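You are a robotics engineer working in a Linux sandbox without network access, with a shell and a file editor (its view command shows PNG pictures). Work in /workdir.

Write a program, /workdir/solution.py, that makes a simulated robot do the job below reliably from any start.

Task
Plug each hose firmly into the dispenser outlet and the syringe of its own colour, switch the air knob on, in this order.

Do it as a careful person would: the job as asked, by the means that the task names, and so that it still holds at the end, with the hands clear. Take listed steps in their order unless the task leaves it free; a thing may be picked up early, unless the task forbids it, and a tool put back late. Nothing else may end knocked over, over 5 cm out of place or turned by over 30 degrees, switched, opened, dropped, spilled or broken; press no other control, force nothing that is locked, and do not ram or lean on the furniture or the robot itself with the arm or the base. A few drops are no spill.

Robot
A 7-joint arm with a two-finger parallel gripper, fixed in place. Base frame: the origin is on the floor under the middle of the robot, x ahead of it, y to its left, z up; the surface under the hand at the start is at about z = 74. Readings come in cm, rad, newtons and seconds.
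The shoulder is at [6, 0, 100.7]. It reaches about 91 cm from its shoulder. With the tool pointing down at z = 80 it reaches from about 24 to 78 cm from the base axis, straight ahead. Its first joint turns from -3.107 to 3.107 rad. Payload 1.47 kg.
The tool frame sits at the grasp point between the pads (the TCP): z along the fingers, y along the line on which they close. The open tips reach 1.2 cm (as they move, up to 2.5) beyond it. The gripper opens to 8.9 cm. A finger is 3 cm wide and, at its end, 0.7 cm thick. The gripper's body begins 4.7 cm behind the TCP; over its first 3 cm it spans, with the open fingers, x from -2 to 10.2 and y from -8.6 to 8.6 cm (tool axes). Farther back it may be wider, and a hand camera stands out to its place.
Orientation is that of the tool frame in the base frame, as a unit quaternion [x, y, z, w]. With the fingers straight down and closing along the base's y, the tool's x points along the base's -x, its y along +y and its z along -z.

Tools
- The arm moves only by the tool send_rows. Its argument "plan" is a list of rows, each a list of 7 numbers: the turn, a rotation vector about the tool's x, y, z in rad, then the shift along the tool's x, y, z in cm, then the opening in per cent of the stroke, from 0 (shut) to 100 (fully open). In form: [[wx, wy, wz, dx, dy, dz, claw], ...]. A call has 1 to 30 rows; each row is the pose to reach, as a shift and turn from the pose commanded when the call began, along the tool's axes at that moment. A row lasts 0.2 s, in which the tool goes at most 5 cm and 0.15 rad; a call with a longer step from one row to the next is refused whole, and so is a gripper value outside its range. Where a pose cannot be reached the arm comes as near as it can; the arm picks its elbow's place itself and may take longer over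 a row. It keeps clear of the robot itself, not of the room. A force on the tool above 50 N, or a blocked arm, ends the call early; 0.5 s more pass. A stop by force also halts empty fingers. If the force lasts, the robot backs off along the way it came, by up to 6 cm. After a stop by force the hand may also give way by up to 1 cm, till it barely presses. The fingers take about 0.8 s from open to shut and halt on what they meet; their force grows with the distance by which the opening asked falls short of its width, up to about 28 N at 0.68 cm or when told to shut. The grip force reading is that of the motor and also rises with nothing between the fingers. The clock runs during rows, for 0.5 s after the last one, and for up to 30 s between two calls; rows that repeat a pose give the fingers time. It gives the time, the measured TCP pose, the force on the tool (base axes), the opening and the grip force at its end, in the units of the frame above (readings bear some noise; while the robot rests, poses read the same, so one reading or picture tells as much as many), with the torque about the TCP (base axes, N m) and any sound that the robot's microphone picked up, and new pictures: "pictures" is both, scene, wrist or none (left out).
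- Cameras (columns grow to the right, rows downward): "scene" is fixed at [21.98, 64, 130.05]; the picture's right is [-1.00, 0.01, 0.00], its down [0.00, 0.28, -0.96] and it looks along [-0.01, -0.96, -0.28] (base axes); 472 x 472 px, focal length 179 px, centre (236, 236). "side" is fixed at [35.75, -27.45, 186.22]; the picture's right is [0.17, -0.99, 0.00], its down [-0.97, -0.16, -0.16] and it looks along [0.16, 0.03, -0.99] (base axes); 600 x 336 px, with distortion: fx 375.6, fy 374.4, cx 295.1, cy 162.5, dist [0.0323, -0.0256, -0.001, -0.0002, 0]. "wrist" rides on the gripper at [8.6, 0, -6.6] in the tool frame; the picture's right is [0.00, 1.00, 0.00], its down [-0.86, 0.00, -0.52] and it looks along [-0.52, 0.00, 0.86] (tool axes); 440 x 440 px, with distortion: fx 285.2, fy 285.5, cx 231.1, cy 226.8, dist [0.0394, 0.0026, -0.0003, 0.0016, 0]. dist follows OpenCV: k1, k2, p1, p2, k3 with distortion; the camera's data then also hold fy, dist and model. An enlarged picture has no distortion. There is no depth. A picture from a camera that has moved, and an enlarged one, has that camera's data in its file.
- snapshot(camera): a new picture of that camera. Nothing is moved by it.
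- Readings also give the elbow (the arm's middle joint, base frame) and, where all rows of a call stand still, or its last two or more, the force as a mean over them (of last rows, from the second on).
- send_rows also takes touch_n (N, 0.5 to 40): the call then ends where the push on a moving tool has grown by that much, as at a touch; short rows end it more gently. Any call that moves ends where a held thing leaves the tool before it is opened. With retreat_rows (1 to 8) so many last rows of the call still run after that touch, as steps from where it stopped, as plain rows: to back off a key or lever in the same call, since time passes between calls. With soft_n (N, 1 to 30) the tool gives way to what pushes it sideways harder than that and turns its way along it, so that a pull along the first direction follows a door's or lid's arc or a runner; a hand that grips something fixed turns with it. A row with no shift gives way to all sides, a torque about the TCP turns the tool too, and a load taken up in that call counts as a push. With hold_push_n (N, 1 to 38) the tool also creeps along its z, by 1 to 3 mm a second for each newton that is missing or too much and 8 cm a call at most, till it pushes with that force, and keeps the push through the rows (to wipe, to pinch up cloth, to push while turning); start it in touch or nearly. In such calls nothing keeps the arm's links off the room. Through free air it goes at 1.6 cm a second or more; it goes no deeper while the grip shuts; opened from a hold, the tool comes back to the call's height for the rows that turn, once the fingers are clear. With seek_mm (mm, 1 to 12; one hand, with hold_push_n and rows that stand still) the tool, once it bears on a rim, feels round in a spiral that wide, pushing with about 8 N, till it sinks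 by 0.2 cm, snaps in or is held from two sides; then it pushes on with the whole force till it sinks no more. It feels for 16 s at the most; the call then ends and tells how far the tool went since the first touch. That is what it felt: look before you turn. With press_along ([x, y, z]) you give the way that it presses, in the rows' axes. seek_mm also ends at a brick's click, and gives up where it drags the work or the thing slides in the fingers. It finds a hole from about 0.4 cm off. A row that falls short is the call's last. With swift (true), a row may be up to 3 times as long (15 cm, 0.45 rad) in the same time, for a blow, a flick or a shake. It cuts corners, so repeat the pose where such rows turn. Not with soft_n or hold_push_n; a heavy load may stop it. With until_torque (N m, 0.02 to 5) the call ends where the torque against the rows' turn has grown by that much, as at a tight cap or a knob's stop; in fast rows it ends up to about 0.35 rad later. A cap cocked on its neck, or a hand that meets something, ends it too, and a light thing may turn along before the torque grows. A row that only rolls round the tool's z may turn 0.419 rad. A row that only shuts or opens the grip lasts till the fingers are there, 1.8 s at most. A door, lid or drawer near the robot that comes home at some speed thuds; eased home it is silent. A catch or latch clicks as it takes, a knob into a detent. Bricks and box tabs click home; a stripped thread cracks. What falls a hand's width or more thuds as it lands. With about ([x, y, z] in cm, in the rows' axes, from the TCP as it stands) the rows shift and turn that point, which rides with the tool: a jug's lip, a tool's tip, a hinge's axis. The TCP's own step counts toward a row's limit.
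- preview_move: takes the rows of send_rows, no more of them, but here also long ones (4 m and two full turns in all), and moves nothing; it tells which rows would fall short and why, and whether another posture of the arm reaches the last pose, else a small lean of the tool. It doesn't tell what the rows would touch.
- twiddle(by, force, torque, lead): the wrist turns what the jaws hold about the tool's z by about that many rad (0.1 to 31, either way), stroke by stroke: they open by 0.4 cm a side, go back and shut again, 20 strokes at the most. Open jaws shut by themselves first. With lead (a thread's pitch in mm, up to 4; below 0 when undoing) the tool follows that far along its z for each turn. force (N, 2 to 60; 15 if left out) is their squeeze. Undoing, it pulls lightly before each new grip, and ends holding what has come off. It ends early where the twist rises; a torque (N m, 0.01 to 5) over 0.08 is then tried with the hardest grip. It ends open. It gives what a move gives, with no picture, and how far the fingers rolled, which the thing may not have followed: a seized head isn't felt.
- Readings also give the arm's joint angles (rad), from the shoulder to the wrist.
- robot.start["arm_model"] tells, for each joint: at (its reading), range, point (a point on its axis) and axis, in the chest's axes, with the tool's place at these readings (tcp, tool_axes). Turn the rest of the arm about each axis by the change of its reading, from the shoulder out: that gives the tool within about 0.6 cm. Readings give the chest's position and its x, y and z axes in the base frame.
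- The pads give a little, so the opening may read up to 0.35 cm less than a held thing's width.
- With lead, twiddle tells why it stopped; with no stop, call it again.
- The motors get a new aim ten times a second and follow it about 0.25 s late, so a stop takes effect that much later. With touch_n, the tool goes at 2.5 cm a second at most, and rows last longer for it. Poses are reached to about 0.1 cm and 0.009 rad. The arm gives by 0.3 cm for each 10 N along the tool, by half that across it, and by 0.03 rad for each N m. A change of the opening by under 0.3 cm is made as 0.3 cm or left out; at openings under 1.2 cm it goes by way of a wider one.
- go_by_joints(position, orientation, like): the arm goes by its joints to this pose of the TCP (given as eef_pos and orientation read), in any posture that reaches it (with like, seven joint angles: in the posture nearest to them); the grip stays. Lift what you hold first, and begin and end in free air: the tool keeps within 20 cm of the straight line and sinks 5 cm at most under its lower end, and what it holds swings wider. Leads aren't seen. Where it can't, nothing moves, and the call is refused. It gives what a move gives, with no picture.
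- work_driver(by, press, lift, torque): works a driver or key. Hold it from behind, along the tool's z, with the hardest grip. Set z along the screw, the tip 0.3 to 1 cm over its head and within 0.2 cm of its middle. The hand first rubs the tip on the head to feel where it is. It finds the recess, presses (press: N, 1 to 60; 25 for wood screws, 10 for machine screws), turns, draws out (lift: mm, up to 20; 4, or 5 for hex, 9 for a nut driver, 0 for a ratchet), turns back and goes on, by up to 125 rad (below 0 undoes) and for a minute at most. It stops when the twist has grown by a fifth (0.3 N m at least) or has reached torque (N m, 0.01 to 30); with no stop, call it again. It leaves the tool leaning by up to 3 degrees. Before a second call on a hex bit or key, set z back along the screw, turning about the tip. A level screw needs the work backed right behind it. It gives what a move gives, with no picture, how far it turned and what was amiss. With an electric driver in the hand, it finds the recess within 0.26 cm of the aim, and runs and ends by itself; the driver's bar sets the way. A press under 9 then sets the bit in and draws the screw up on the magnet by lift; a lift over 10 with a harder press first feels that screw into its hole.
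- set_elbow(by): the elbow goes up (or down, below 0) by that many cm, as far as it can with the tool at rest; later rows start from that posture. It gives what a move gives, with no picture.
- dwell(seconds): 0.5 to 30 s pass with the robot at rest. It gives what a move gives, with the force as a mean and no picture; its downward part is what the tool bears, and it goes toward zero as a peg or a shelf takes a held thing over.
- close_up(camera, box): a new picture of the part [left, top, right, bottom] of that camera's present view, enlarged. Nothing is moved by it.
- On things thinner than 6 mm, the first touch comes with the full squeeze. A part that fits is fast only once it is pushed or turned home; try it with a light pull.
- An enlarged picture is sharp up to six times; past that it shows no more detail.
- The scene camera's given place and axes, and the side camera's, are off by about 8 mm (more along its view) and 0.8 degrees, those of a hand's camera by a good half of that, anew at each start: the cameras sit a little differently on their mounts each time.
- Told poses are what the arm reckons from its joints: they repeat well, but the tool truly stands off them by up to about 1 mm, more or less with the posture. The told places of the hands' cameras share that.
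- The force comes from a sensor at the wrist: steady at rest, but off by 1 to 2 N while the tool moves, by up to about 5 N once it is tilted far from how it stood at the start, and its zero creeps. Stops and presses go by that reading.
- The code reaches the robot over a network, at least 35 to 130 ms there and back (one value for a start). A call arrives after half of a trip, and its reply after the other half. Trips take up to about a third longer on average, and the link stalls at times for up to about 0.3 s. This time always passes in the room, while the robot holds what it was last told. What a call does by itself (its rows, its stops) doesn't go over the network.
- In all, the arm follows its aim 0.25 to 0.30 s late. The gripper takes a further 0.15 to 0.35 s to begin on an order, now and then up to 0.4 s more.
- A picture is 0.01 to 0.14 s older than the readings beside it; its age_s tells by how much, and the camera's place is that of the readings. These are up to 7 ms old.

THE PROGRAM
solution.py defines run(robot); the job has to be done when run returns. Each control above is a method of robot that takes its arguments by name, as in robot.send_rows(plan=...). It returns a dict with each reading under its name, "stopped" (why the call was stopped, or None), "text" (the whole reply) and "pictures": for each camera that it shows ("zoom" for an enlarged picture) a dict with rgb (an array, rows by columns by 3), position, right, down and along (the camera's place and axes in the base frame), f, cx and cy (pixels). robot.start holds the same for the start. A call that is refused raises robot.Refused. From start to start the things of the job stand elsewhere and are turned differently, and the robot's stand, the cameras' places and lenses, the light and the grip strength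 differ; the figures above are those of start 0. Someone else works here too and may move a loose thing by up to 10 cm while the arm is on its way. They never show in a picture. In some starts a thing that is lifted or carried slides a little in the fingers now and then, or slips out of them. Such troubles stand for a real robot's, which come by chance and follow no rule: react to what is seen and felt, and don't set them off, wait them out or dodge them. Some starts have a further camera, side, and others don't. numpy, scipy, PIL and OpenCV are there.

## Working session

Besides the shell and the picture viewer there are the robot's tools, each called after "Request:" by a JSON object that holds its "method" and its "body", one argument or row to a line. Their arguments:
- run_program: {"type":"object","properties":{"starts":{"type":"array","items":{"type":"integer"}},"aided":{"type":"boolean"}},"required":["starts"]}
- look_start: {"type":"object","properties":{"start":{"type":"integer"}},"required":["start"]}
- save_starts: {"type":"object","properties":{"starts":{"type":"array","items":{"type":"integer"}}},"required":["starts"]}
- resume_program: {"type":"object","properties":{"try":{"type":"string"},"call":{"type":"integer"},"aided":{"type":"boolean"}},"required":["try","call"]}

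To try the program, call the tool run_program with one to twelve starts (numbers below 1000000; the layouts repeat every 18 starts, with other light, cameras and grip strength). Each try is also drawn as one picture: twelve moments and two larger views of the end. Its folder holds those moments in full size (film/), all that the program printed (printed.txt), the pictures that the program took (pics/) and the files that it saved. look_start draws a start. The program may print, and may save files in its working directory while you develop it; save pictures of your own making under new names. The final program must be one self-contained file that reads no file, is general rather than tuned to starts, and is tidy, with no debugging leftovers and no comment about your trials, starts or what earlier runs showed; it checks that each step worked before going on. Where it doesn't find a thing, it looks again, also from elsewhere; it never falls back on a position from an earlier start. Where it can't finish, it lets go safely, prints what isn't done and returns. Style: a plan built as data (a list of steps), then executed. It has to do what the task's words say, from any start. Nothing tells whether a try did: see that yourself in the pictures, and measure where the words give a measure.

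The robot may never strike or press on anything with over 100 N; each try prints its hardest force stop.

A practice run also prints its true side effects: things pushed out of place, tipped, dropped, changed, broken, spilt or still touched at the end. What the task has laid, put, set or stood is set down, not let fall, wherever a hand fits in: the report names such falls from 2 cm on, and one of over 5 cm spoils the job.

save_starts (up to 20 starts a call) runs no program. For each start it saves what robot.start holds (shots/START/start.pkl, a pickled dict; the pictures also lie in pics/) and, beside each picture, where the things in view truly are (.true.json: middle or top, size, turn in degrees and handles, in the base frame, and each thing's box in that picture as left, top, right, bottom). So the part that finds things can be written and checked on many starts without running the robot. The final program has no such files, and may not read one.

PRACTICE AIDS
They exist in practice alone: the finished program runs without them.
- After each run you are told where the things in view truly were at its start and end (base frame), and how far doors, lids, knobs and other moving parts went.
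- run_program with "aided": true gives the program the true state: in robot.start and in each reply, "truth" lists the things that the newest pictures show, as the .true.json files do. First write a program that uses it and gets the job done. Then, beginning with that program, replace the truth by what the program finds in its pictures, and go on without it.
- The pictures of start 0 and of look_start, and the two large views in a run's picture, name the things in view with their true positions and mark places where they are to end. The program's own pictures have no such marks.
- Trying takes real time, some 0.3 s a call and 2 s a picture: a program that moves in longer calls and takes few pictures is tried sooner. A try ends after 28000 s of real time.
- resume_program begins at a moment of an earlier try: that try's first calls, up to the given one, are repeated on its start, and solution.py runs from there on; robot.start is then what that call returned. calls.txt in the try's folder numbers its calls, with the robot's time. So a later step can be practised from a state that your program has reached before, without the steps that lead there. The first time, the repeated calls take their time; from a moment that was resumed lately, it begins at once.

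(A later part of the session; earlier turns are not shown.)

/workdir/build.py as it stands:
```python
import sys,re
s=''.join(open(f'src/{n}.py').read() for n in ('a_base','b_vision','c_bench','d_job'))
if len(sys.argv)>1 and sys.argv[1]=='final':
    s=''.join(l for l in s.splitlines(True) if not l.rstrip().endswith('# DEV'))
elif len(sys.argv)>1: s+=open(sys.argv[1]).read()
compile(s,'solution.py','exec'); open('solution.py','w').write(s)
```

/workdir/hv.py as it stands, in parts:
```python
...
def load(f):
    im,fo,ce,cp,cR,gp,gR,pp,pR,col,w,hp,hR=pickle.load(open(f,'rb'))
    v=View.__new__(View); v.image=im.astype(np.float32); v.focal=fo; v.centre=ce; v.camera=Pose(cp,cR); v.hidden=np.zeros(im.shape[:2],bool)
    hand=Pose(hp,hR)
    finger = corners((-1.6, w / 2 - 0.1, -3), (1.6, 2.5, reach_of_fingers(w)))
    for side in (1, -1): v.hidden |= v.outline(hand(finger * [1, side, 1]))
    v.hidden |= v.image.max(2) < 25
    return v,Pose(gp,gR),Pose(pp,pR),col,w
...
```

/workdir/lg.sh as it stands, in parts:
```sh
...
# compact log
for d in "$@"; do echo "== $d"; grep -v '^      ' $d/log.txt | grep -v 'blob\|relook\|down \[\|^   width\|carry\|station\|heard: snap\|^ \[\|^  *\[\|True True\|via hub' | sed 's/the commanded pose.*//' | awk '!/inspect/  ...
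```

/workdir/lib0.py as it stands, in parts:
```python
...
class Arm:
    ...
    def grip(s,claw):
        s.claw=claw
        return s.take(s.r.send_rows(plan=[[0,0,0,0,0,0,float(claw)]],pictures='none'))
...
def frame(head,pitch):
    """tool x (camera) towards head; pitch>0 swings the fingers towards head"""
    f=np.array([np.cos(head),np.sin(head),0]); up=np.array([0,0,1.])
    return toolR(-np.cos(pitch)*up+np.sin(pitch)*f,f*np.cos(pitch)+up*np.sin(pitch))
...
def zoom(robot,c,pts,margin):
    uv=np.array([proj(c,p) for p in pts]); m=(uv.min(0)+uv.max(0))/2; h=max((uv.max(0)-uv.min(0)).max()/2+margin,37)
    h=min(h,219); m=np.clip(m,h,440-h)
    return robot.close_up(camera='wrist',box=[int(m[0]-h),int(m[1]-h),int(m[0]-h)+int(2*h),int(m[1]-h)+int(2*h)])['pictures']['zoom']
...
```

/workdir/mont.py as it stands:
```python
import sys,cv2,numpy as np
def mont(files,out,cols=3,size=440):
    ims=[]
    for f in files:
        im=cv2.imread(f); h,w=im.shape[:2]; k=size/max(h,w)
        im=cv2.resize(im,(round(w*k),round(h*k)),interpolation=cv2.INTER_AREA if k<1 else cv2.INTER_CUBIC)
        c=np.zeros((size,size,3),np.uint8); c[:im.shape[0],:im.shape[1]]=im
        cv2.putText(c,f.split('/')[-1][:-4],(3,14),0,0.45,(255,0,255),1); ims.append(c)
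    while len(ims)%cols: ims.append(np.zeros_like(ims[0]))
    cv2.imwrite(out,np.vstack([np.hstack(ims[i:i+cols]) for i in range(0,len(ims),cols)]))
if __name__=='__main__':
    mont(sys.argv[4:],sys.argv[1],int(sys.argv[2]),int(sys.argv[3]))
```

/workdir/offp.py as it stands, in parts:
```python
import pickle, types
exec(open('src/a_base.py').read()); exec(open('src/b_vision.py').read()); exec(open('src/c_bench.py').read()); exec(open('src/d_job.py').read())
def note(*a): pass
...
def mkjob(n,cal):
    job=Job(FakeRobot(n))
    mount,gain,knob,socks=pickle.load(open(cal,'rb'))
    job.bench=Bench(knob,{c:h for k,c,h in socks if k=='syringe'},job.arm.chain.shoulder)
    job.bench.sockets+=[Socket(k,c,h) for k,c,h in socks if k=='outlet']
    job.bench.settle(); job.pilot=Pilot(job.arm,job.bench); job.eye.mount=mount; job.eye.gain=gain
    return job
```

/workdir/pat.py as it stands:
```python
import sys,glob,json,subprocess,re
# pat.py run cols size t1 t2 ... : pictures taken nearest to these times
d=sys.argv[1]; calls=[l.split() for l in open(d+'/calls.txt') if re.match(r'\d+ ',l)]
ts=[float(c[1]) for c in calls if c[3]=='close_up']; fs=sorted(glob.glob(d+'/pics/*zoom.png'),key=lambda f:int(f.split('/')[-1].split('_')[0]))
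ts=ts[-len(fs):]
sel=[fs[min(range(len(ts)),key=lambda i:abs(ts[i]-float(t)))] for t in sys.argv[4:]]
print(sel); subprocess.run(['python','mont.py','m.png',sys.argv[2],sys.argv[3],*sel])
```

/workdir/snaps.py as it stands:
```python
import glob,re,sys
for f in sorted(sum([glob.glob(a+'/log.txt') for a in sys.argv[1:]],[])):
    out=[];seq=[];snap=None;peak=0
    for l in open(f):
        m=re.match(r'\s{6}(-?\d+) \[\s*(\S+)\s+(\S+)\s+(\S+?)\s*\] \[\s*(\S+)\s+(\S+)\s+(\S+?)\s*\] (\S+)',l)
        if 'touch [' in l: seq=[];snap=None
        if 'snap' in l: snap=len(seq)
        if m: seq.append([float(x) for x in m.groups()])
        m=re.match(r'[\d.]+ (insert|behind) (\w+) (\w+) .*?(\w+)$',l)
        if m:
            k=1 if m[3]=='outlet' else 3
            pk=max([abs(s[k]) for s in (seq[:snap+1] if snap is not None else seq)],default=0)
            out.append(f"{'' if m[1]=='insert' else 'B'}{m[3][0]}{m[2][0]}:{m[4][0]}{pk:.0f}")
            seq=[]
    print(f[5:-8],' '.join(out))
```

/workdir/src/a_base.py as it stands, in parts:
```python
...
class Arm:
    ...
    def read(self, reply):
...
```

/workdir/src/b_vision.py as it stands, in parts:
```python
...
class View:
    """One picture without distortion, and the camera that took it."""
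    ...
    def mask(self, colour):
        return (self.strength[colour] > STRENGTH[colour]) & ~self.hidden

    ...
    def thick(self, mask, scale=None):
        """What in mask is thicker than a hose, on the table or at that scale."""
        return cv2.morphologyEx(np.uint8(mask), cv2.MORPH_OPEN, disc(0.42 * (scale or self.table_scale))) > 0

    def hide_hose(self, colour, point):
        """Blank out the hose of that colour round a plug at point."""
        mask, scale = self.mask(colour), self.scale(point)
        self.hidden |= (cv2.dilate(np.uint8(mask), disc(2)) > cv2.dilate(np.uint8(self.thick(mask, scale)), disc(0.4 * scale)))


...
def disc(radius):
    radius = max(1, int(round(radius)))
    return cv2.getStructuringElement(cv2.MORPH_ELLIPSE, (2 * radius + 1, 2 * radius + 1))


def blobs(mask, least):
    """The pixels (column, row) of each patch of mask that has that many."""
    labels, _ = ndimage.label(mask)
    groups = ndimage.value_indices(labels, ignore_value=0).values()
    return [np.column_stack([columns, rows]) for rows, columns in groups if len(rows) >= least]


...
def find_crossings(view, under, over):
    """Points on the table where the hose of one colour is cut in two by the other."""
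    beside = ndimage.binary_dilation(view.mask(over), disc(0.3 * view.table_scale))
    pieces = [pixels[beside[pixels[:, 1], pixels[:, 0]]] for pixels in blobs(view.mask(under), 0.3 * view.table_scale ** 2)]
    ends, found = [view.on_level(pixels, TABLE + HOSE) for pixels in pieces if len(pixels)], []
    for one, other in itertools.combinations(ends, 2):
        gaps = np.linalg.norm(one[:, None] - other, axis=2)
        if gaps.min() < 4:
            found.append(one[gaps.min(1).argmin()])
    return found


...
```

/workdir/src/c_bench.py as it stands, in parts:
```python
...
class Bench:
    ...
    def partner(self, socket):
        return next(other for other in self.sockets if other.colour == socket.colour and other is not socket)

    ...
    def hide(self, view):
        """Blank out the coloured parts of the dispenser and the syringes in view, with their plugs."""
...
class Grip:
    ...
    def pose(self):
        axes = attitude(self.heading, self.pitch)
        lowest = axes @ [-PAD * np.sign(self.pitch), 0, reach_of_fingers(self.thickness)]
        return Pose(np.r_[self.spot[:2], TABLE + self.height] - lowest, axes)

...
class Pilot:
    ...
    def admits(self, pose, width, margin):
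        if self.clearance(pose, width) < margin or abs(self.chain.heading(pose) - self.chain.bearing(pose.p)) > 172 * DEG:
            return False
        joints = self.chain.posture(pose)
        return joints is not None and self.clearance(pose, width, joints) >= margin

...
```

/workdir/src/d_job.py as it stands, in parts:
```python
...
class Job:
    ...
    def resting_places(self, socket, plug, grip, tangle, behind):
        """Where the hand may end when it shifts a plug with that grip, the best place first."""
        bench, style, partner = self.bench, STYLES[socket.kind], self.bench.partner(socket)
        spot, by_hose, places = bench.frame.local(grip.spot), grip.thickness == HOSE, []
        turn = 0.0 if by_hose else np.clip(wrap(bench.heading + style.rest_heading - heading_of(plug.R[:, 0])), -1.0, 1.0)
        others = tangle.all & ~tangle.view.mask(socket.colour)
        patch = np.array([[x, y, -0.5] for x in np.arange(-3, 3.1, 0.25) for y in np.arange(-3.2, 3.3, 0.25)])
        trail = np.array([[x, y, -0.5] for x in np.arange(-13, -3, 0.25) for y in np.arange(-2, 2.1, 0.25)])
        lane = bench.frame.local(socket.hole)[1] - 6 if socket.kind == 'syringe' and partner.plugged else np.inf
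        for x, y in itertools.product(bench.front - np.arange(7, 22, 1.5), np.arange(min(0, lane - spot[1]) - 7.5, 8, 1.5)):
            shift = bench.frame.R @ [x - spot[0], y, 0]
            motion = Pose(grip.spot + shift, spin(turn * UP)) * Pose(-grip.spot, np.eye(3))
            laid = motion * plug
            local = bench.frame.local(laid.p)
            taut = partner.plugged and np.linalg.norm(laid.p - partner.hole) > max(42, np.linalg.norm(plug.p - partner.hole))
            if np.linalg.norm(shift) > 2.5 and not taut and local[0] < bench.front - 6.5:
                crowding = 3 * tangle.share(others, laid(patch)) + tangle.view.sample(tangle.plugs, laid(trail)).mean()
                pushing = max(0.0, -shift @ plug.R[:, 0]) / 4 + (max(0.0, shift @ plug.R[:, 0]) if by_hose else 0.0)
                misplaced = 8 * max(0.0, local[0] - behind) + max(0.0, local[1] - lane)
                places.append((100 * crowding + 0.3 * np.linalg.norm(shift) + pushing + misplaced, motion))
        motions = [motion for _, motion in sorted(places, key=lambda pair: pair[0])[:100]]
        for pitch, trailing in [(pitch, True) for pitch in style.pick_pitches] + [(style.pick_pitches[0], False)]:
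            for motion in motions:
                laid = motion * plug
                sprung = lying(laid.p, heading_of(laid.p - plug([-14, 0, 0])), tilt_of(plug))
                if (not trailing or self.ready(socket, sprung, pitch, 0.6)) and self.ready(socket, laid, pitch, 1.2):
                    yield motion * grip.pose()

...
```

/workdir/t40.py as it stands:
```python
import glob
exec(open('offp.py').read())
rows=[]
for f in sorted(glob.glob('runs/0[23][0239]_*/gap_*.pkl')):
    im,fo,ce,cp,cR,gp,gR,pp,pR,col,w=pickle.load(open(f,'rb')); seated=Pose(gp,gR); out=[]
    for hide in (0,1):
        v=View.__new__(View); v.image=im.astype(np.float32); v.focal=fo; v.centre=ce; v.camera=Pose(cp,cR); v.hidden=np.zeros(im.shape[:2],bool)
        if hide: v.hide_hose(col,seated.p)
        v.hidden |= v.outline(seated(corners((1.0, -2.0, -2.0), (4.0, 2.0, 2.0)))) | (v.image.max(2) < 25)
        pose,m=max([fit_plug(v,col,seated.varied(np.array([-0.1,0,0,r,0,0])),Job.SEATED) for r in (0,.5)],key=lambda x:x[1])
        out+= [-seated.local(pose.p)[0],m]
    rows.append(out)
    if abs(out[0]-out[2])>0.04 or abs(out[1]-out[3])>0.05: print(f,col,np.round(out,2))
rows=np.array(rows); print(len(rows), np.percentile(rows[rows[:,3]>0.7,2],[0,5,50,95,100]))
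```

```bash
cat /tmp/bash_jobs.1000/5549e4c1326b/stdout /tmp/bash_jobs.1000/5549e4c1326b/stderr
```

```text
runs/023_start20/gap_0615.pkl red [-0.11  0.99 -0.17  1.  ]
runs/023_start23/gap_0572.pkl green [-0.18  0.98 -0.3   0.85]
runs/029_start49/gap_0652.pkl yellow [-0.06  0.99 -0.12  0.99]
runs/030_start34/gap_0487.pkl green [-0.01  0.99 -0.16  0.99]
runs/033_start46/gap_0627.pkl yellow [-0.05  0.99 -0.1   1.  ]
runs/033_start51/gap_0943.pkl green [ 1.01  0.52 -0.    0.99]
runs/033_start51/gap_0946.pkl green [1.15 0.49 0.03 0.99]
runs/033_start51/gap_0950.pkl green [0.85 0.54 0.03 1.  ]
166 [-0.3  -0.15 -0.06  0.08  0.42]
```

```bash
cd /workdir && sed -i 's/self.hidden |= (cv2.dilate(np.uint8(mask), disc(2)) > cv2.dilate(np.uint8(self.thick(mask, scale)), disc(0.4 \* scale)))/self.hidden |= cv2.dilate(np.uint8(mask), disc(2)) > cv2.dilate(np.uint8(self.thick(mask, scale)), disc(0.7 * scale))/' src/b_vision.py && grep -n "0.7 \* scale" src/b_vision.py && sed -i "s#for f in sorted(glob.glob('runs/0\[23\]\[0239\]_\*/gap_\*.pkl')):#for f in __import__('sys').argv[1:]:#; s/if abs(out\[0\]-out\[2\])>0.04 or abs(out\[1\]-out\[3\])>0.05: print/print/" t40.py && OMP_NUM_THREADS=1 python t40.py $(awk '/pkl/{print $1}' /tmp/bash_jobs.1000/5549e4c1326b/stdout) && python build.py
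```

```text
92:        self.hidden |= cv2.dilate(np.uint8(mask), disc(2)) > cv2.dilate(np.uint8(self.thick(mask, scale)), disc(0.7 * scale))
runs/023_start20/gap_0615.pkl red [-0.11  0.99 -0.11  1.  ]
runs/023_start23/gap_0572.pkl green [-0.18  0.98 -0.3   0.98]
runs/029_start49/gap_0652.pkl yellow [-0.06  0.99 -0.06  0.99]
runs/030_start34/gap_0487.pkl green [-0.01  0.99 -0.06  1.  ]
runs/033_start46/gap_0627.pkl yellow [-0.05  0.99 -0.05  0.99]
runs/033_start51/gap_0943.pkl green [ 1.01  0.52 -0.    0.99]
runs/033_start51/gap_0946.pkl green [1.15 0.49 0.03 0.99]
runs/033_start51/gap_0950.pkl green [ 0.85  0.54 -0.03  0.82]
8 [-0.3  -0.23 -0.05  0.02  0.03]
```

```bash
cd /workdir && sed -i 's/disc(0.7 \* scale))/disc(0.6 * scale))/' src/b_vision.py && python build.py
```

```text
(no output)
```

Request:
{"method": "run_program", "body": {
  "starts": [69,67,36,47]
}}

```text
start 69: the program ran to its end; ended at 734 s after 432 calls; force stops 0; side effects: none; picture: runs/034_start69/film.png
truly, at the start (base frame, cm): yellow hose middle [31.6, 15.8, 74.3]; yellow hose plug middle [14.4, 32.8, 74.7], turned 45.0 degrees; yellow hose plug middle [48.8, -1.2, 74.7], turned -135.0 degrees; green hose middle [42.0, 24.5, 74.4]; green hose plug middle [30.9, 45.4, 74.7], turned 35.0 degrees; green hose plug middle [53.8, 4.1, 74.7], turned -144.0 degrees; red hose middle [48.2, 20.8, 74.3]; red hose plug middle [29.9, 36.0, 74.7], turned 48.0 degrees; red hose plug middle [67.0, 6.1, 74.7], turned -131.0 degrees; air knob middle [39.4, 44.9, 84.2], turned to 0.0 degrees (shut 0.0, open 90.0)
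truly, at the end (base frame, cm): yellow hose middle [46.0, 24.6, 83.8]; yellow hose plug middle [36.9, 39.0, 78.5], turned -43.0 degrees; yellow hose plug middle [60.1, 17.7, 89.7], turned 88.0 degrees; green hose middle [41.6, 26.9, 81.2]; green hose plug middle [41.0, 34.9, 78.5], turned -45.0 degrees; green hose plug middle [50.9, 26.9, 89.7], turned 84.0 degrees; red hose middle [42.2, 30.1, 84.0]; red hose plug middle [32.8, 43.1, 78.5], turned -44.0 degrees; red hose plug middle [55.5, 22.3, 89.7], turned 52.0 degrees; air knob middle [39.4, 44.9, 84.2], turned to 90.0 degrees (shut 0.0, open 90.0)
truly, parts that move: air knob turns from 0 (shut) to 90 (open) degrees: 0 at the start, 0 to 90 on the way, 90 at the end

start 67: the program ran to its end; ended at 621 s after 381 calls; force stops 0; side effects: none; picture: runs/034_start67/film.png
truly, at the start (base frame, cm): yellow hose middle [49.8, 14.4, 74.4]; yellow hose plug middle [29.0, 26.5, 74.7], turned 59.0 degrees; yellow hose plug middle [70.5, 2.0, 74.7], turned -125.0 degrees; green hose middle [38.1, 29.6, 74.5]; green hose plug middle [24.8, 49.5, 74.7], turned 35.0 degrees; green hose plug middle [52.0, 9.8, 74.7], turned -149.0 degrees; red hose middle [46.3, 20.5, 74.3]; red hose plug middle [31.8, 39.9, 74.7], turned 37.0 degrees; red hose plug middle [60.6, 1.0, 74.7], turned -144.0 degrees; air knob middle [46.5, 44.9, 84.2], turned to 0.0 degrees (shut 0.0, open 90.0)
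truly, at the end (base frame, cm): yellow hose middle [52.5, 25.2, 84.7]; yellow hose plug middle [44.0, 39.0, 78.5], turned -45.0 degrees; yellow hose plug middle [67.2, 17.7, 89.7], turned 65.0 degrees; green hose middle [48.5, 26.7, 81.9]; green hose plug middle [48.1, 34.9, 78.5], turned -45.0 degrees; green hose plug middle [57.9, 26.8, 89.7], turned 86.0 degrees; red hose middle [48.8, 29.9, 83.1]; red hose plug middle [39.9, 43.1, 78.5], turned 21.0 degrees; red hose plug middle [62.6, 22.3, 89.8], turned 98.0 degrees; air knob middle [46.5, 44.9, 84.2], turned to 90.0 degrees (shut 0.0, open 90.0)
truly, parts that move: air knob turns from 0 (shut) to 90 (open) degrees: 0 at the start, 0 to 90 on the way, 90 at the end

start 36: the program ran to its end; ended at 561 s after 362 calls; force stops 0; side effects: none; picture: runs/034_start36/film.png
truly, at the start (base frame, cm): yellow hose middle [44.5, -17.7, 74.3]; yellow hose plug middle [45.4, 6.5, 74.7], turned -2.0 degrees; yellow hose plug middle [43.7, -41.9, 74.7], turned 178.0 degrees; green hose middle [57.1, -34.7, 74.3]; green hose plug middle [53.9, -10.6, 74.7], turned 8.0 degrees; green hose plug middle [60.4, -58.6, 74.7], turned -172.0 degrees; red hose middle [51.7, -13.8, 74.3]; red hose plug middle [50.0, 10.3, 74.7], turned 4.0 degrees; red hose plug middle [53.3, -38.0, 74.7], turned -176.0 degrees; air knob middle [69.6, -11.1, 84.2], turned to 0.0 degrees (shut 0.0, open 90.0)
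truly, at the end (base frame, cm): yellow hose middle [59.6, -29.4, 83.7]; yellow hose plug middle [63.7, -13.5, 78.5], turned -89.0 degrees; yellow hose plug middle [64.9, -45.0, 89.7], turned 43.0 degrees; green hose middle [59.1, -27.6, 81.8]; green hose plug middle [63.7, -19.3, 78.5], turned -89.0 degrees; green hose plug middle [65.0, -31.9, 89.7], turned 42.0 degrees; red hose middle [59.7, -23.4, 83.2]; red hose plug middle [63.7, -7.7, 78.5], turned -88.0 degrees; red hose plug middle [65.0, -38.5, 89.7], turned 41.0 degrees; air knob middle [69.6, -11.1, 84.2], turned to 90.0 degrees (shut 0.0, open 90.0)
truly, parts that move: air knob turns from 0 (shut) to 90 (open) degrees: 0 at the start, 0 to 90 on the way, 90 at the end

start 47: the program ran to its end; ended at 601 s after 386 calls; force stops 0; side effects: none; picture: runs/034_start47/film.png
truly, at the start (base frame, cm): yellow hose middle [29.5, 18.3, 74.3]; yellow hose plug middle [11.5, 34.5, 74.7], turned 48.0 degrees; yellow hose plug middle [47.6, 2.1, 74.7], turned -132.0 degrees; green hose middle [44.7, 19.7, 74.3]; green hose plug middle [30.8, 39.5, 74.7], turned 35.0 degrees; green hose plug middle [58.7, -0.1, 74.7], turned -145.0 degrees; red hose middle [43.2, 22.8, 74.4]; red hose plug middle [25.4, 39.1, 74.7], turned 49.0 degrees; red hose plug middle [61.5, 6.8, 74.7], turned -133.0 degrees; air knob middle [42.9, 41.4, 84.2], turned to 0.0 degrees (shut 0.0, open 90.0); wide blue bangle middle [10.8, 53.8, 74.7], turned 169.0 degrees; green bangle middle [4.7, 47.7, 74.4], turned -172.0 degrees; wide pink bangle middle [17.0, 60.0, 75.0], turned 152.0 degrees; white bangle middle [4.6, 60.0, 74.4], turned 158.0 degrees; yellow bangle middle [-1.6, 53.9, 74.4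], turned 157.0 degrees; red bangle middle [10.7, 66.2, 74.4], turned -171.0 degrees
truly, at the end (base frame, cm): yellow hose middle [49.0, 21.5, 83.6]; yellow hose plug middle [40.5, 35.5, 78.5], turned -44.0 degrees; yellow hose plug middle [63.6, 14.1, 89.7], turned 86.0 degrees; green hose middle [47.4, 22.9, 80.3]; green hose plug middle [44.6, 31.4, 78.5], turned -44.0 degrees; green hose plug middle [54.5, 23.4, 89.7], turned 85.0 degrees; red hose middle [45.5, 25.5, 83.2]; red hose plug middle [36.4, 39.6, 78.5], turned -43.0 degrees; red hose plug middle [59.0, 18.8, 89.7], turned 86.0 degrees; air knob middle [42.9, 41.4, 84.2], turned to 90.0 degrees (shut 0.0, open 90.0)
truly, parts that move: air knob turns from 0 (shut) to 90 (open) degrees: 0 at the start, 0 to 90 on the way, 90 at the end
```

```bash
cd /workdir; for d in runs/034_*; do echo "== $d"; grep -v '^      \|blob' $d/log.txt | sed 's/the commanded pose.*//' | grep "free \|MISHAP\|mishap\|FAILED\|refused\|shift \|rim\|left the\|draw out\|resting.*, [1-9][0-9]*)\]" | sed 's/np.True_/T/g; s/np.False_/F/g; s/np.float64//g' | cut -c1-130; done; python snaps.py 'runs/034_*'
```

```text
== runs/034_start36
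78.6 free green syringe [ -9.26 -47.62  74.8 ] -82 True False
78.6 free red syringe [-16.26 -26.93  74.75] -86 True False
78.6 free yellow syringe [-25.9  -30.78  74.74] -92 True False
81.8 free green outlet [-15.75   0.39  74.78] 97 True [(T, True)]
135.5 free yellow outlet [-24.19  17.61  74.74] 88 True [(T, True)]
184.8 free red outlet [-19.68  21.36  74.75] 94 True [(T, True)]
235.4 free green syringe [ -9.26 -47.66  74.79] -82 True [(T, False), (T, False), (T, False)]
   shift [ -9.22 -47.61  74.75] -82 25 1.732 0.1 [-2.37 -1.5   0.  ] 6
267.3 free green syringe [-11.71 -49.11  74.81] -80 True [(T, True), (T, True), (T, True)]
351.0 free red syringe [-16.28 -27.35  74.75] -62 True [(T, False), (T, False), (T, False)]
   shift [-16.24 -27.33  74.75] -63 0 1.732 0.1 [-2.86 -6.07  0.  ] 6
386.6 free red syringe [-19.13 -33.46  74.77] -79 True [(T, True), (T, True), (T, True)]
451.9 free yellow syringe [-25.96 -31.01  74.74] -71 True [(T, True), (T, True), (T, True)]
== runs/034_start47
77.0 free green syringe [-17.94 -40.62  74.78] -99 True False
77.0 free red syringe [-11.03 -37.66  74.75] -88 True False
77.0 free yellow syringe [-24.18 -31.11  74.74] -88 True False
80.2 free green outlet [-10.05   7.17  74.76] 80 True [(T, False)]
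   shift [-10.13   6.48  74.75] 80 56 1.732 0.1 [-8.97  1.5   0.  ] 6
   mishap Mishap('the fingers came down on something')
101.0 free green outlet [-10.02   7.2   74.77] 80 True [(T, False)]
   shift [-9.99  7.19 74.75] -100 56 1.732 0.1 [-9.11  1.5   0.  ] 6
130.8 free green outlet [-18.94   8.72  74.76] 96 True [(T, True)]
181.9 free yellow outlet [-27.15  17.29  74.73] 93 True [(T, True)]
231.2 free red outlet [-17.83   6.25  74.76] 62 True [(T, True)]
312.4 free green syringe [-18.   -40.99  74.79] -107 True [(T, True), (T, True), (T, True)]
   shift [-11.23 -36.59  74.75] -76 52 1.732 0.1 [-7.8   1.52  0.  ] 6
343.3 free green syringe [-17.73 -40.89  74.78] -105 True [(T, True), (T, True), (T, True)]
407.6 free red syringe [-18.97 -35.73  74.79] -80 True [(T, True), (T, True), (T, True)]
491.9 free yellow syringe [-24.32 -31.22  74.73] -66 True [(T, True), (T, True), (T, True)]
== runs/034_start67
79.8 free green syringe [-21.28 -28.71  74.76] -104 True False
79.8 free red syringe [-21.38 -41.12  74.79] -99 True False
79.8 free yellow syringe [-13.69 -47.41  74.77] -79 True False
83.0 free green outlet [-12.14  18.66  74.75] 80 True [(T, True)]
132.8 free yellow outlet [-29.72  -1.89  74.75] 118 True [(T, True)]
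213.8 free red outlet [-13.97   6.84  74.74] 82 True [(T, True)]
267.4 free green syringe [-21.56 -29.84  74.75] -93 True [(F, True), (F, True), (F, True)]
   shift [-21.51 -29.83  74.75] -94 12 1.732 0.1 [-3.6   0.01  0.  ] 6
295.3 free green syringe [-25.54 -30.52  74.75] -96 True [(T, True), (T, True), (T, True)]
362.0 free red syringe [-21.01 -39.62  74.79] -97 True [(T, True), (T, True), (T, True)]
   shift [-14.28 -43.14  74.74] -75 25 1.732 0.1 [-8.08  2.99  0.  ] 7
404.1 free red syringe [-20.86 -39.44  74.78] -94 True [(F, True), (F, True), (F, True)]
   shift [-22.56 -41.57  74.75] -97 40 1.732 0.1 [-2.78  1.5   0.  ] 6
441.7 free red syringe [-20.82 -39.15  74.78] -96 True [(T, True), (T, True), (T, True)]
510.0 free yellow syringe [-25.56 -38.93  74.73] -79 True [(T, True), (T, True), (T, True)]
== runs/034_start69
81.0 free green syringe [-18.73 -39.21  74.8 ] -98 True False
81.0 free red syringe [ -8.01 -47.14  74.78] -86 False False
   shift [ -7.97 -47.84  74.78] -86 25 1.732 0.1 [-3.63  0.    0.  ] 6
137.9 free red syringe [-11.75 -47.25  74.8 ] -82 True False
137.9 free yellow syringe [-25.93 -39.41  74.74] -88 True False
140.7 free green outlet [-5.68  6.28 74.81] 80 True [(T, False)]
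   shift [-9.14 -6.09 74.23] 51 40 0.45 0.1 [-11.49  -3.85   0.  ] 6
173.2 free green outlet [-11.71   0.12  74.78] 44 True [(F, True)]
   resting 0.979 [((0.98), 8)]
   shift [-11.74   0.07  74.92] 42 12 1.732 0.1 [-4.92  6.3   0.  ] 6
205.0 free green outlet [-16.14   6.08  74.79] 80 True [(T, True)]
280.2 free yellow outlet [-26.14   9.13  74.74] 89 True [(T, True)]
329.2 free red outlet [-14.2    0.18  74.76] 84 True [(T, False)]
   shift [-14.09   0.9   74.75] 84 12 1.732 0.1 [-1.99  1.49  0.  ] 6
354.8 free red outlet [-16.23   1.57  74.76] 84 True [(T, True)]
417.4 MISHAP the arm fell short
429.9 free green syringe [-17.18 -32.72  74.77] -90 True [(F, True), (F, True), (F, True)]
   shift [-13.26 -38.44  74.77] -75 0 1.732 0.1 [-8.87  3.    0.  ] 6
460.2 free green syringe [-16.86 -32.24  74.77] -86 True [(T, True), (T, True), (T, True)]
523.1 free red syringe [-15.66 -27.23  74.74] -142 True [(T, False), (T, False), (T, False)]
   resting 0.884 [((0.973), 36)]
   resting 0.902 [((0.977), 38)]
605.1 free yellow syringe [-25.95 -39.41  74.74] -87 True [(T, True), (T, True), (T, True)]
034_start36 og:h23 oy:h15 or:h15 sg:s25 Bsg:h23 sr:h17 sy:h24
034_start47 og:h23 oy:h20 or:s29 Bor:h29 sg:h16 sr:s26 Bsr:h26 sy:h17
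034_start67 og:h20 oy:s15 Boy:h24 or:h19 sg:h17 sr:h24 sy:h24
034_start69 og:s32 Bog:h29 oy:h19 or:s15 Bor:h20 sg:h16 sr:h17 sy:s26 Bsy:h27
```

View /workdir/runs/034_start69/film.png

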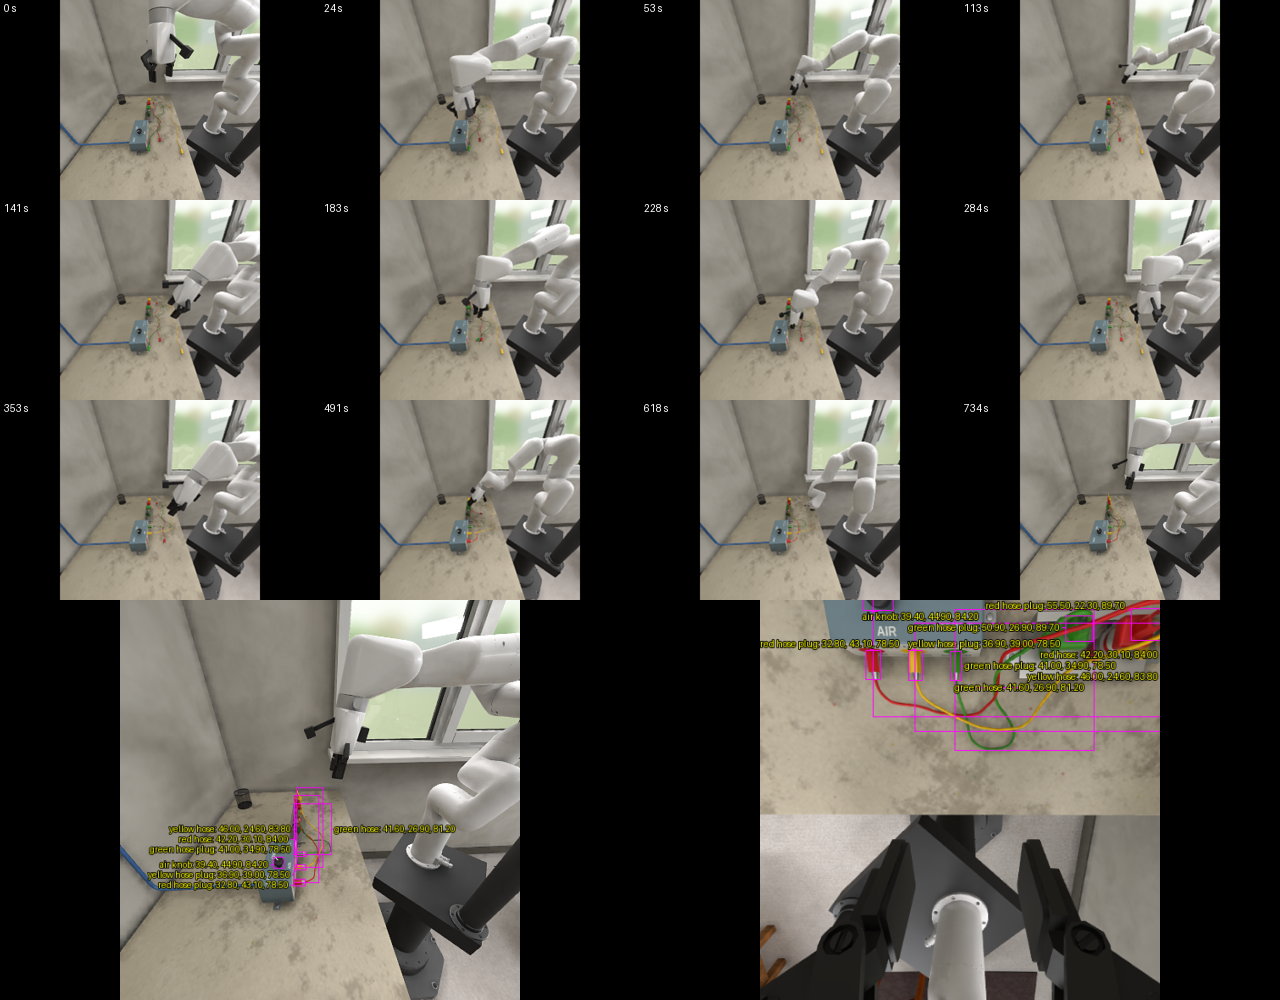

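```bash
cd /workdir && awk '/^354.8/,/^460.2/' runs/034_start69/log.txt | grep -v "blob\|^      " | sed 's/the commanded pose.*//' | cut -c1-150; awk '$2>400 && $2<430' runs/034_start69/calls.txt; python pat.py runs/034_start69 3 440 81 138 429 430.5 460 523
```

```text
354.8 free red outlet [-16.23   1.57  74.76] 84 True [(np.True_, True)]
   resting 0.988 [(np.float64(0.988), 0)]
   relook [-0.04 -0.1   0.02] 0.9996528735630407 [] [26.82 34.52 74.77] 38.67371288644705
   resting 0.988 [(np.float64(0.988), 0)]
   down [-0.04 -0.02 -0.02] [0.1 0.  0.4]
   width 1.66
   inspect [ 0.09  0.04 -0.  ] [ 0.   -0.02 -0.01] 0.987 1.66 tip [0.09 0.04 0.  ]
   carry 0 [array([-16.48,   0.47,  79.5 ]), array([-16.56,   3.38,  83.54]), array([-10.56,   3.38,  80.54])]
   inspect [ 0.03  0.1  -0.  ] [-0.02 -0.03 -0.07] 0.957 1.59 tip [0.03 0.09 0.  ]
   inspect [-0.14  0.1  -0.38] [42.49 -0.22  0.32] 0.993 1.59 tip [-0.14  0.11 -0.37]
   inspect [-0.17  0.09 -0.46] [14.43  0.22 -0.13] 0.978 1.59 tip [-0.17  0.09 -0.46]
   inspect [-0.15  0.09 -0.42] [-15.67  -0.41   0.55] 0.993 1.59 tip [-0.16  0.11 -0.4 ]
390.3 insert red outlet (0, 0) stiff
   ferrule 0.85
   ! 405.5 None ['heard: snap']
411.4 behind red outlet home
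417.4 MISHAP the arm fell short
   via hub
429.9 free green syringe [-17.18 -32.72  74.77] -90 True [(np.False_, True), (np.False_, True), (np.False_, True)]
   crossings red green [-13.26 -38.44  74.77] [-15.87 -33.69  74.45] [8.01] []
   shift [-13.26 -38.44  74.77] -75 0 1.732 0.1 [-8.87  3.    0.  ] 6
   down [-0.02  0.03 -0.02] [0.1 0.  0.4]
   width 1.66
   via hub
460.2 free green syringe [-16.86 -32.24  74.77] -86 True [(np.True_, True), (np.True_, True), (np.True_, True)]
235 400.9 s send_rows
236 402.0 s send_rows
237 403.2 s send_rows
238 404.3 s send_rows
239 405.5 s send_rows
240 406.6 s send_rows
241 408.0 s send_rows
242 409.1 s send_rows
243 410.3 s send_rows
244 411.4 s send_rows
245 412.8 s send_rows
246 415.2 s send_rows
247 417.4 s send_rows
248 418.9 s send_rows
249 426.4 s go_by_joints
250 428.4 s go_by_joints
251 429.9 s send_rows
['runs/034_start69/pics/065_zoom.png', 'runs/034_start69/pics/085_zoom.png', 'runs/034_start69/pics/289_zoom.png', 'runs/034_start69/pics/290_zoom.png', 'runs/034_start69/pics/306_zoom.png', 'runs/034_start69/pics/350_zoom.png']
```

View /workdir/m.png

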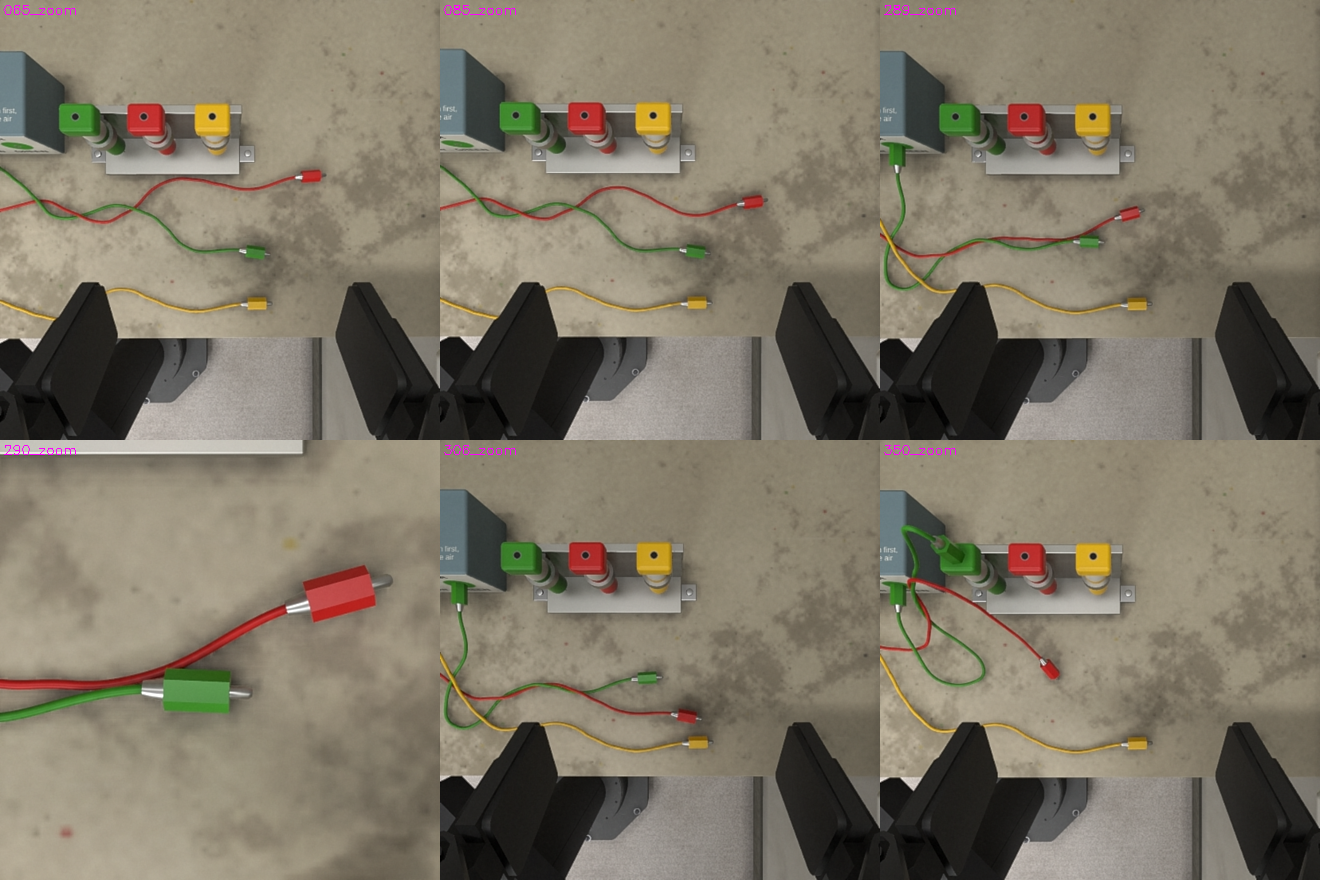

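```bash
cd /workdir && python - <<'E'
def sub(f,a,b):
    s=open(f).read(); assert s.count(a)==1,(f,a,s.count(a)); open(f,'w').write(s.replace(a,b))
V='src/b_vision.py'; B='src/c_bench.py'; J='src/d_job.py'; A='src/a_base.py'
sub(V,'''    pieces = [pixels[beside[pixels[:, 1], pixels[:, 0]]] for pixels in blobs(view.mask(under), 0.3 * view.table_scale ** 2)]
''','''    hose = view.mask(under) & ~ndimage.binary_dilation(view.thick(view.mask(under)), disc(0.4 * view.table_scale))
    pieces = [pixels[beside[pixels[:, 1], pixels[:, 0]]] for pixels in blobs(hose, 0.3 * view.table_scale ** 2)]
''')
sub(J,'''        motions = [motion for _, motion in sorted(places, key=lambda pair: pair[0])[:100]]
''','''        motions = [motion for _, motion in sorted(places, key=lambda pair: pair[0])[:100]]
        if socket.kind == 'syringe' and not partner.plugged:
            yield from (motion * grip.pose() for motion in motions if self.pilot.admits(motion * grip.pose(), grip.opening, 1.2))
''')
E
cat > t42.py <<'E'
import json,sys,glob,re
from PIL import Image
exec(open('offp.py').read())
np.set_printoptions(precision=1,suppress=True,linewidth=200)
def loadv(f,job):
    d=json.load(open(f[:-4]+'.json')); d['rgb']=np.array(Image.open(f).convert('RGB')); return job.bench.hide(View(d,job.eye.mount,job.eye.gain))
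def pics(d):
    calls=[l.split() for l in open(d+'/calls.txt') if re.match(r'\d+ ',l)]
    ts=[float(c[1]) for c in calls if c[3]=='close_up']; fs=sorted(glob.glob(d+'/pics/*zoom.png'),key=lambda f:int(f.split('/')[-1].split('_')[0]))
    return list(zip(ts[-len(fs):],fs))
if __name__=='__main__':
  for d in sorted(glob.glob('runs/03[034]_*')):
    n=int(d.split('start')[1])%18; job=mkjob(n,d+'/cal.pkl'); P=pics(d); t=None; k=0
    for l in open(d+'/log.txt'):
        m=re.match(r'([\d.]+) free',l)
        if m: t=float(m[1]); k=0
        m=re.match(r'\s+crossings (\w+) (\w+) \[(.*?)\] \[.*?\] (.*)',l)
        if m:
            k+=1; i=min(range(len(P)),key=lambda i:abs(P[i][0]-t-0.05))
            while json.load(open(P[i][1][:-4]+'.json'))['f']>300: i-=1
            while json.load(open(P[i+1][1][:-4]+'.json'))['f']<300: i+=1
            v=loadv(P[i+k][1],job); p=job.bench.frame(np.array(m[3].split(),float))
            new=[np.array([np.linalg.norm(c-p) for c in find_crossings(v,*pair)]) for pair in ((m[2],m[1]),(m[1],m[2]))]
            print(d[5:],t,P[i+k][1].split('/')[-1],m[1],m[2],m[4],'->',*new)
E
python t42.py
```

```text
030_start25 372.5 264_zoom.png red green [11.02] [] -> [11.] []
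030_start25 473.9 326_zoom.png yellow red [7.23] [] -> [] []
030_start25 514.5 352_zoom.png yellow red [] [] -> [] []
030_start25 514.5 353_zoom.png yellow red [32.32] [27.19] -> [32.3] [27.2]
030_start26 621.1 411_zoom.png red green [] [] -> [] []
030_start26 621.1 412_zoom.png yellow green [] [36.83] -> [] [36.8]
030_start26 675.5 430_zoom.png red green [] [] -> [] []
030_start26 675.5 431_zoom.png yellow green [] [36.82] -> [] [36.8]
030_start26 729.8 449_zoom.png red green [] [] -> [] []
030_start26 729.8 450_zoom.png yellow green [] [36.83] -> [] [36.8]
030_start28 355.1 254_zoom.png red green [] [26.45] -> [] [26.4]
030_start28 369.5 264_zoom.png red green [] [26.43] -> [] [26.4]
030_start28 383.7 274_zoom.png red green [] [26.44] -> [] [26.4]
030_start28 400.0 284_zoom.png red green [] [26.45] -> [] [26.4]
030_start28 416.1 295_zoom.png red green [] [26.43] -> [] [26.4]
030_start28 446.9 312_zoom.png red green [] [] -> [] []
030_start28 460.4 322_zoom.png red green [] [] -> [] []
030_start28 475.3 331_zoom.png red green [] [] -> [] []
030_start28 491.4 342_zoom.png red green [] [] -> [] []
030_start28 507.4 353_zoom.png red green [] [] -> [] []
030_start30 262.7 196_zoom.png red green [] [] -> [] []
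030_start30 262.7 197_zoom.png red green [] [34.1] -> [] [34.1]
030_start30 291.5 213_zoom.png red green [] [34.24] -> [] [34.2]
030_start32 233.8 192_zoom.png red green [] [] -> [] []
030_start32 233.8 193_zoom.png red green [] [35.57] -> [] [35.6]
030_start32 282.1 211_zoom.png red green [] [] -> [] []
030_start32 282.1 212_zoom.png red green [] [35.54] -> [] [35.5]
030_start33 1073.7 678_zoom.png red yellow [] [24.26 26.53] -> [] [24.3 26.5]
030_start34 250.3 201_zoom.png red green [] [15.26] -> [] [15.3]
030_start35 325.4 236_zoom.png red green [3.18] [1.43 5.44] -> [] [5.4]
030_start35 354.1 254_zoom.png red green [6.55] [7.81] -> [] [7.8]
030_start35 452.9 315_zoom.png yellow red [] [0.98] -> [] []
033_start46 382.5 275_zoom.png red green [] [26.03] -> [] [26.]
033_start51 376.8 259_zoom.png red green [8.54] [] -> [] []
034_start47 312.4 242_zoom.png red green [] [] -> [] []
034_start47 312.4 243_zoom.png red green [28.79] [] -> [28.8] []
034_start67 267.4 205_zoom.png red green [] [] -> [] []
034_start67 362.0 267_zoom.png yellow red [21.49] [] -> [21.5] []
034_start67 404.1 290_zoom.png yellow red [] [] -> [] []
034_start67 404.1 291_zoom.png yellow red [25.82 29.97] [] -> [25.8 30. ] []
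034_start69 429.9 290_zoom.png red green [8.01] [] -> [] []
```

```bash
cd /workdir && python build.py && rm -rf src_v4 && cp -r src src_v4
```

```text
(no output)
```

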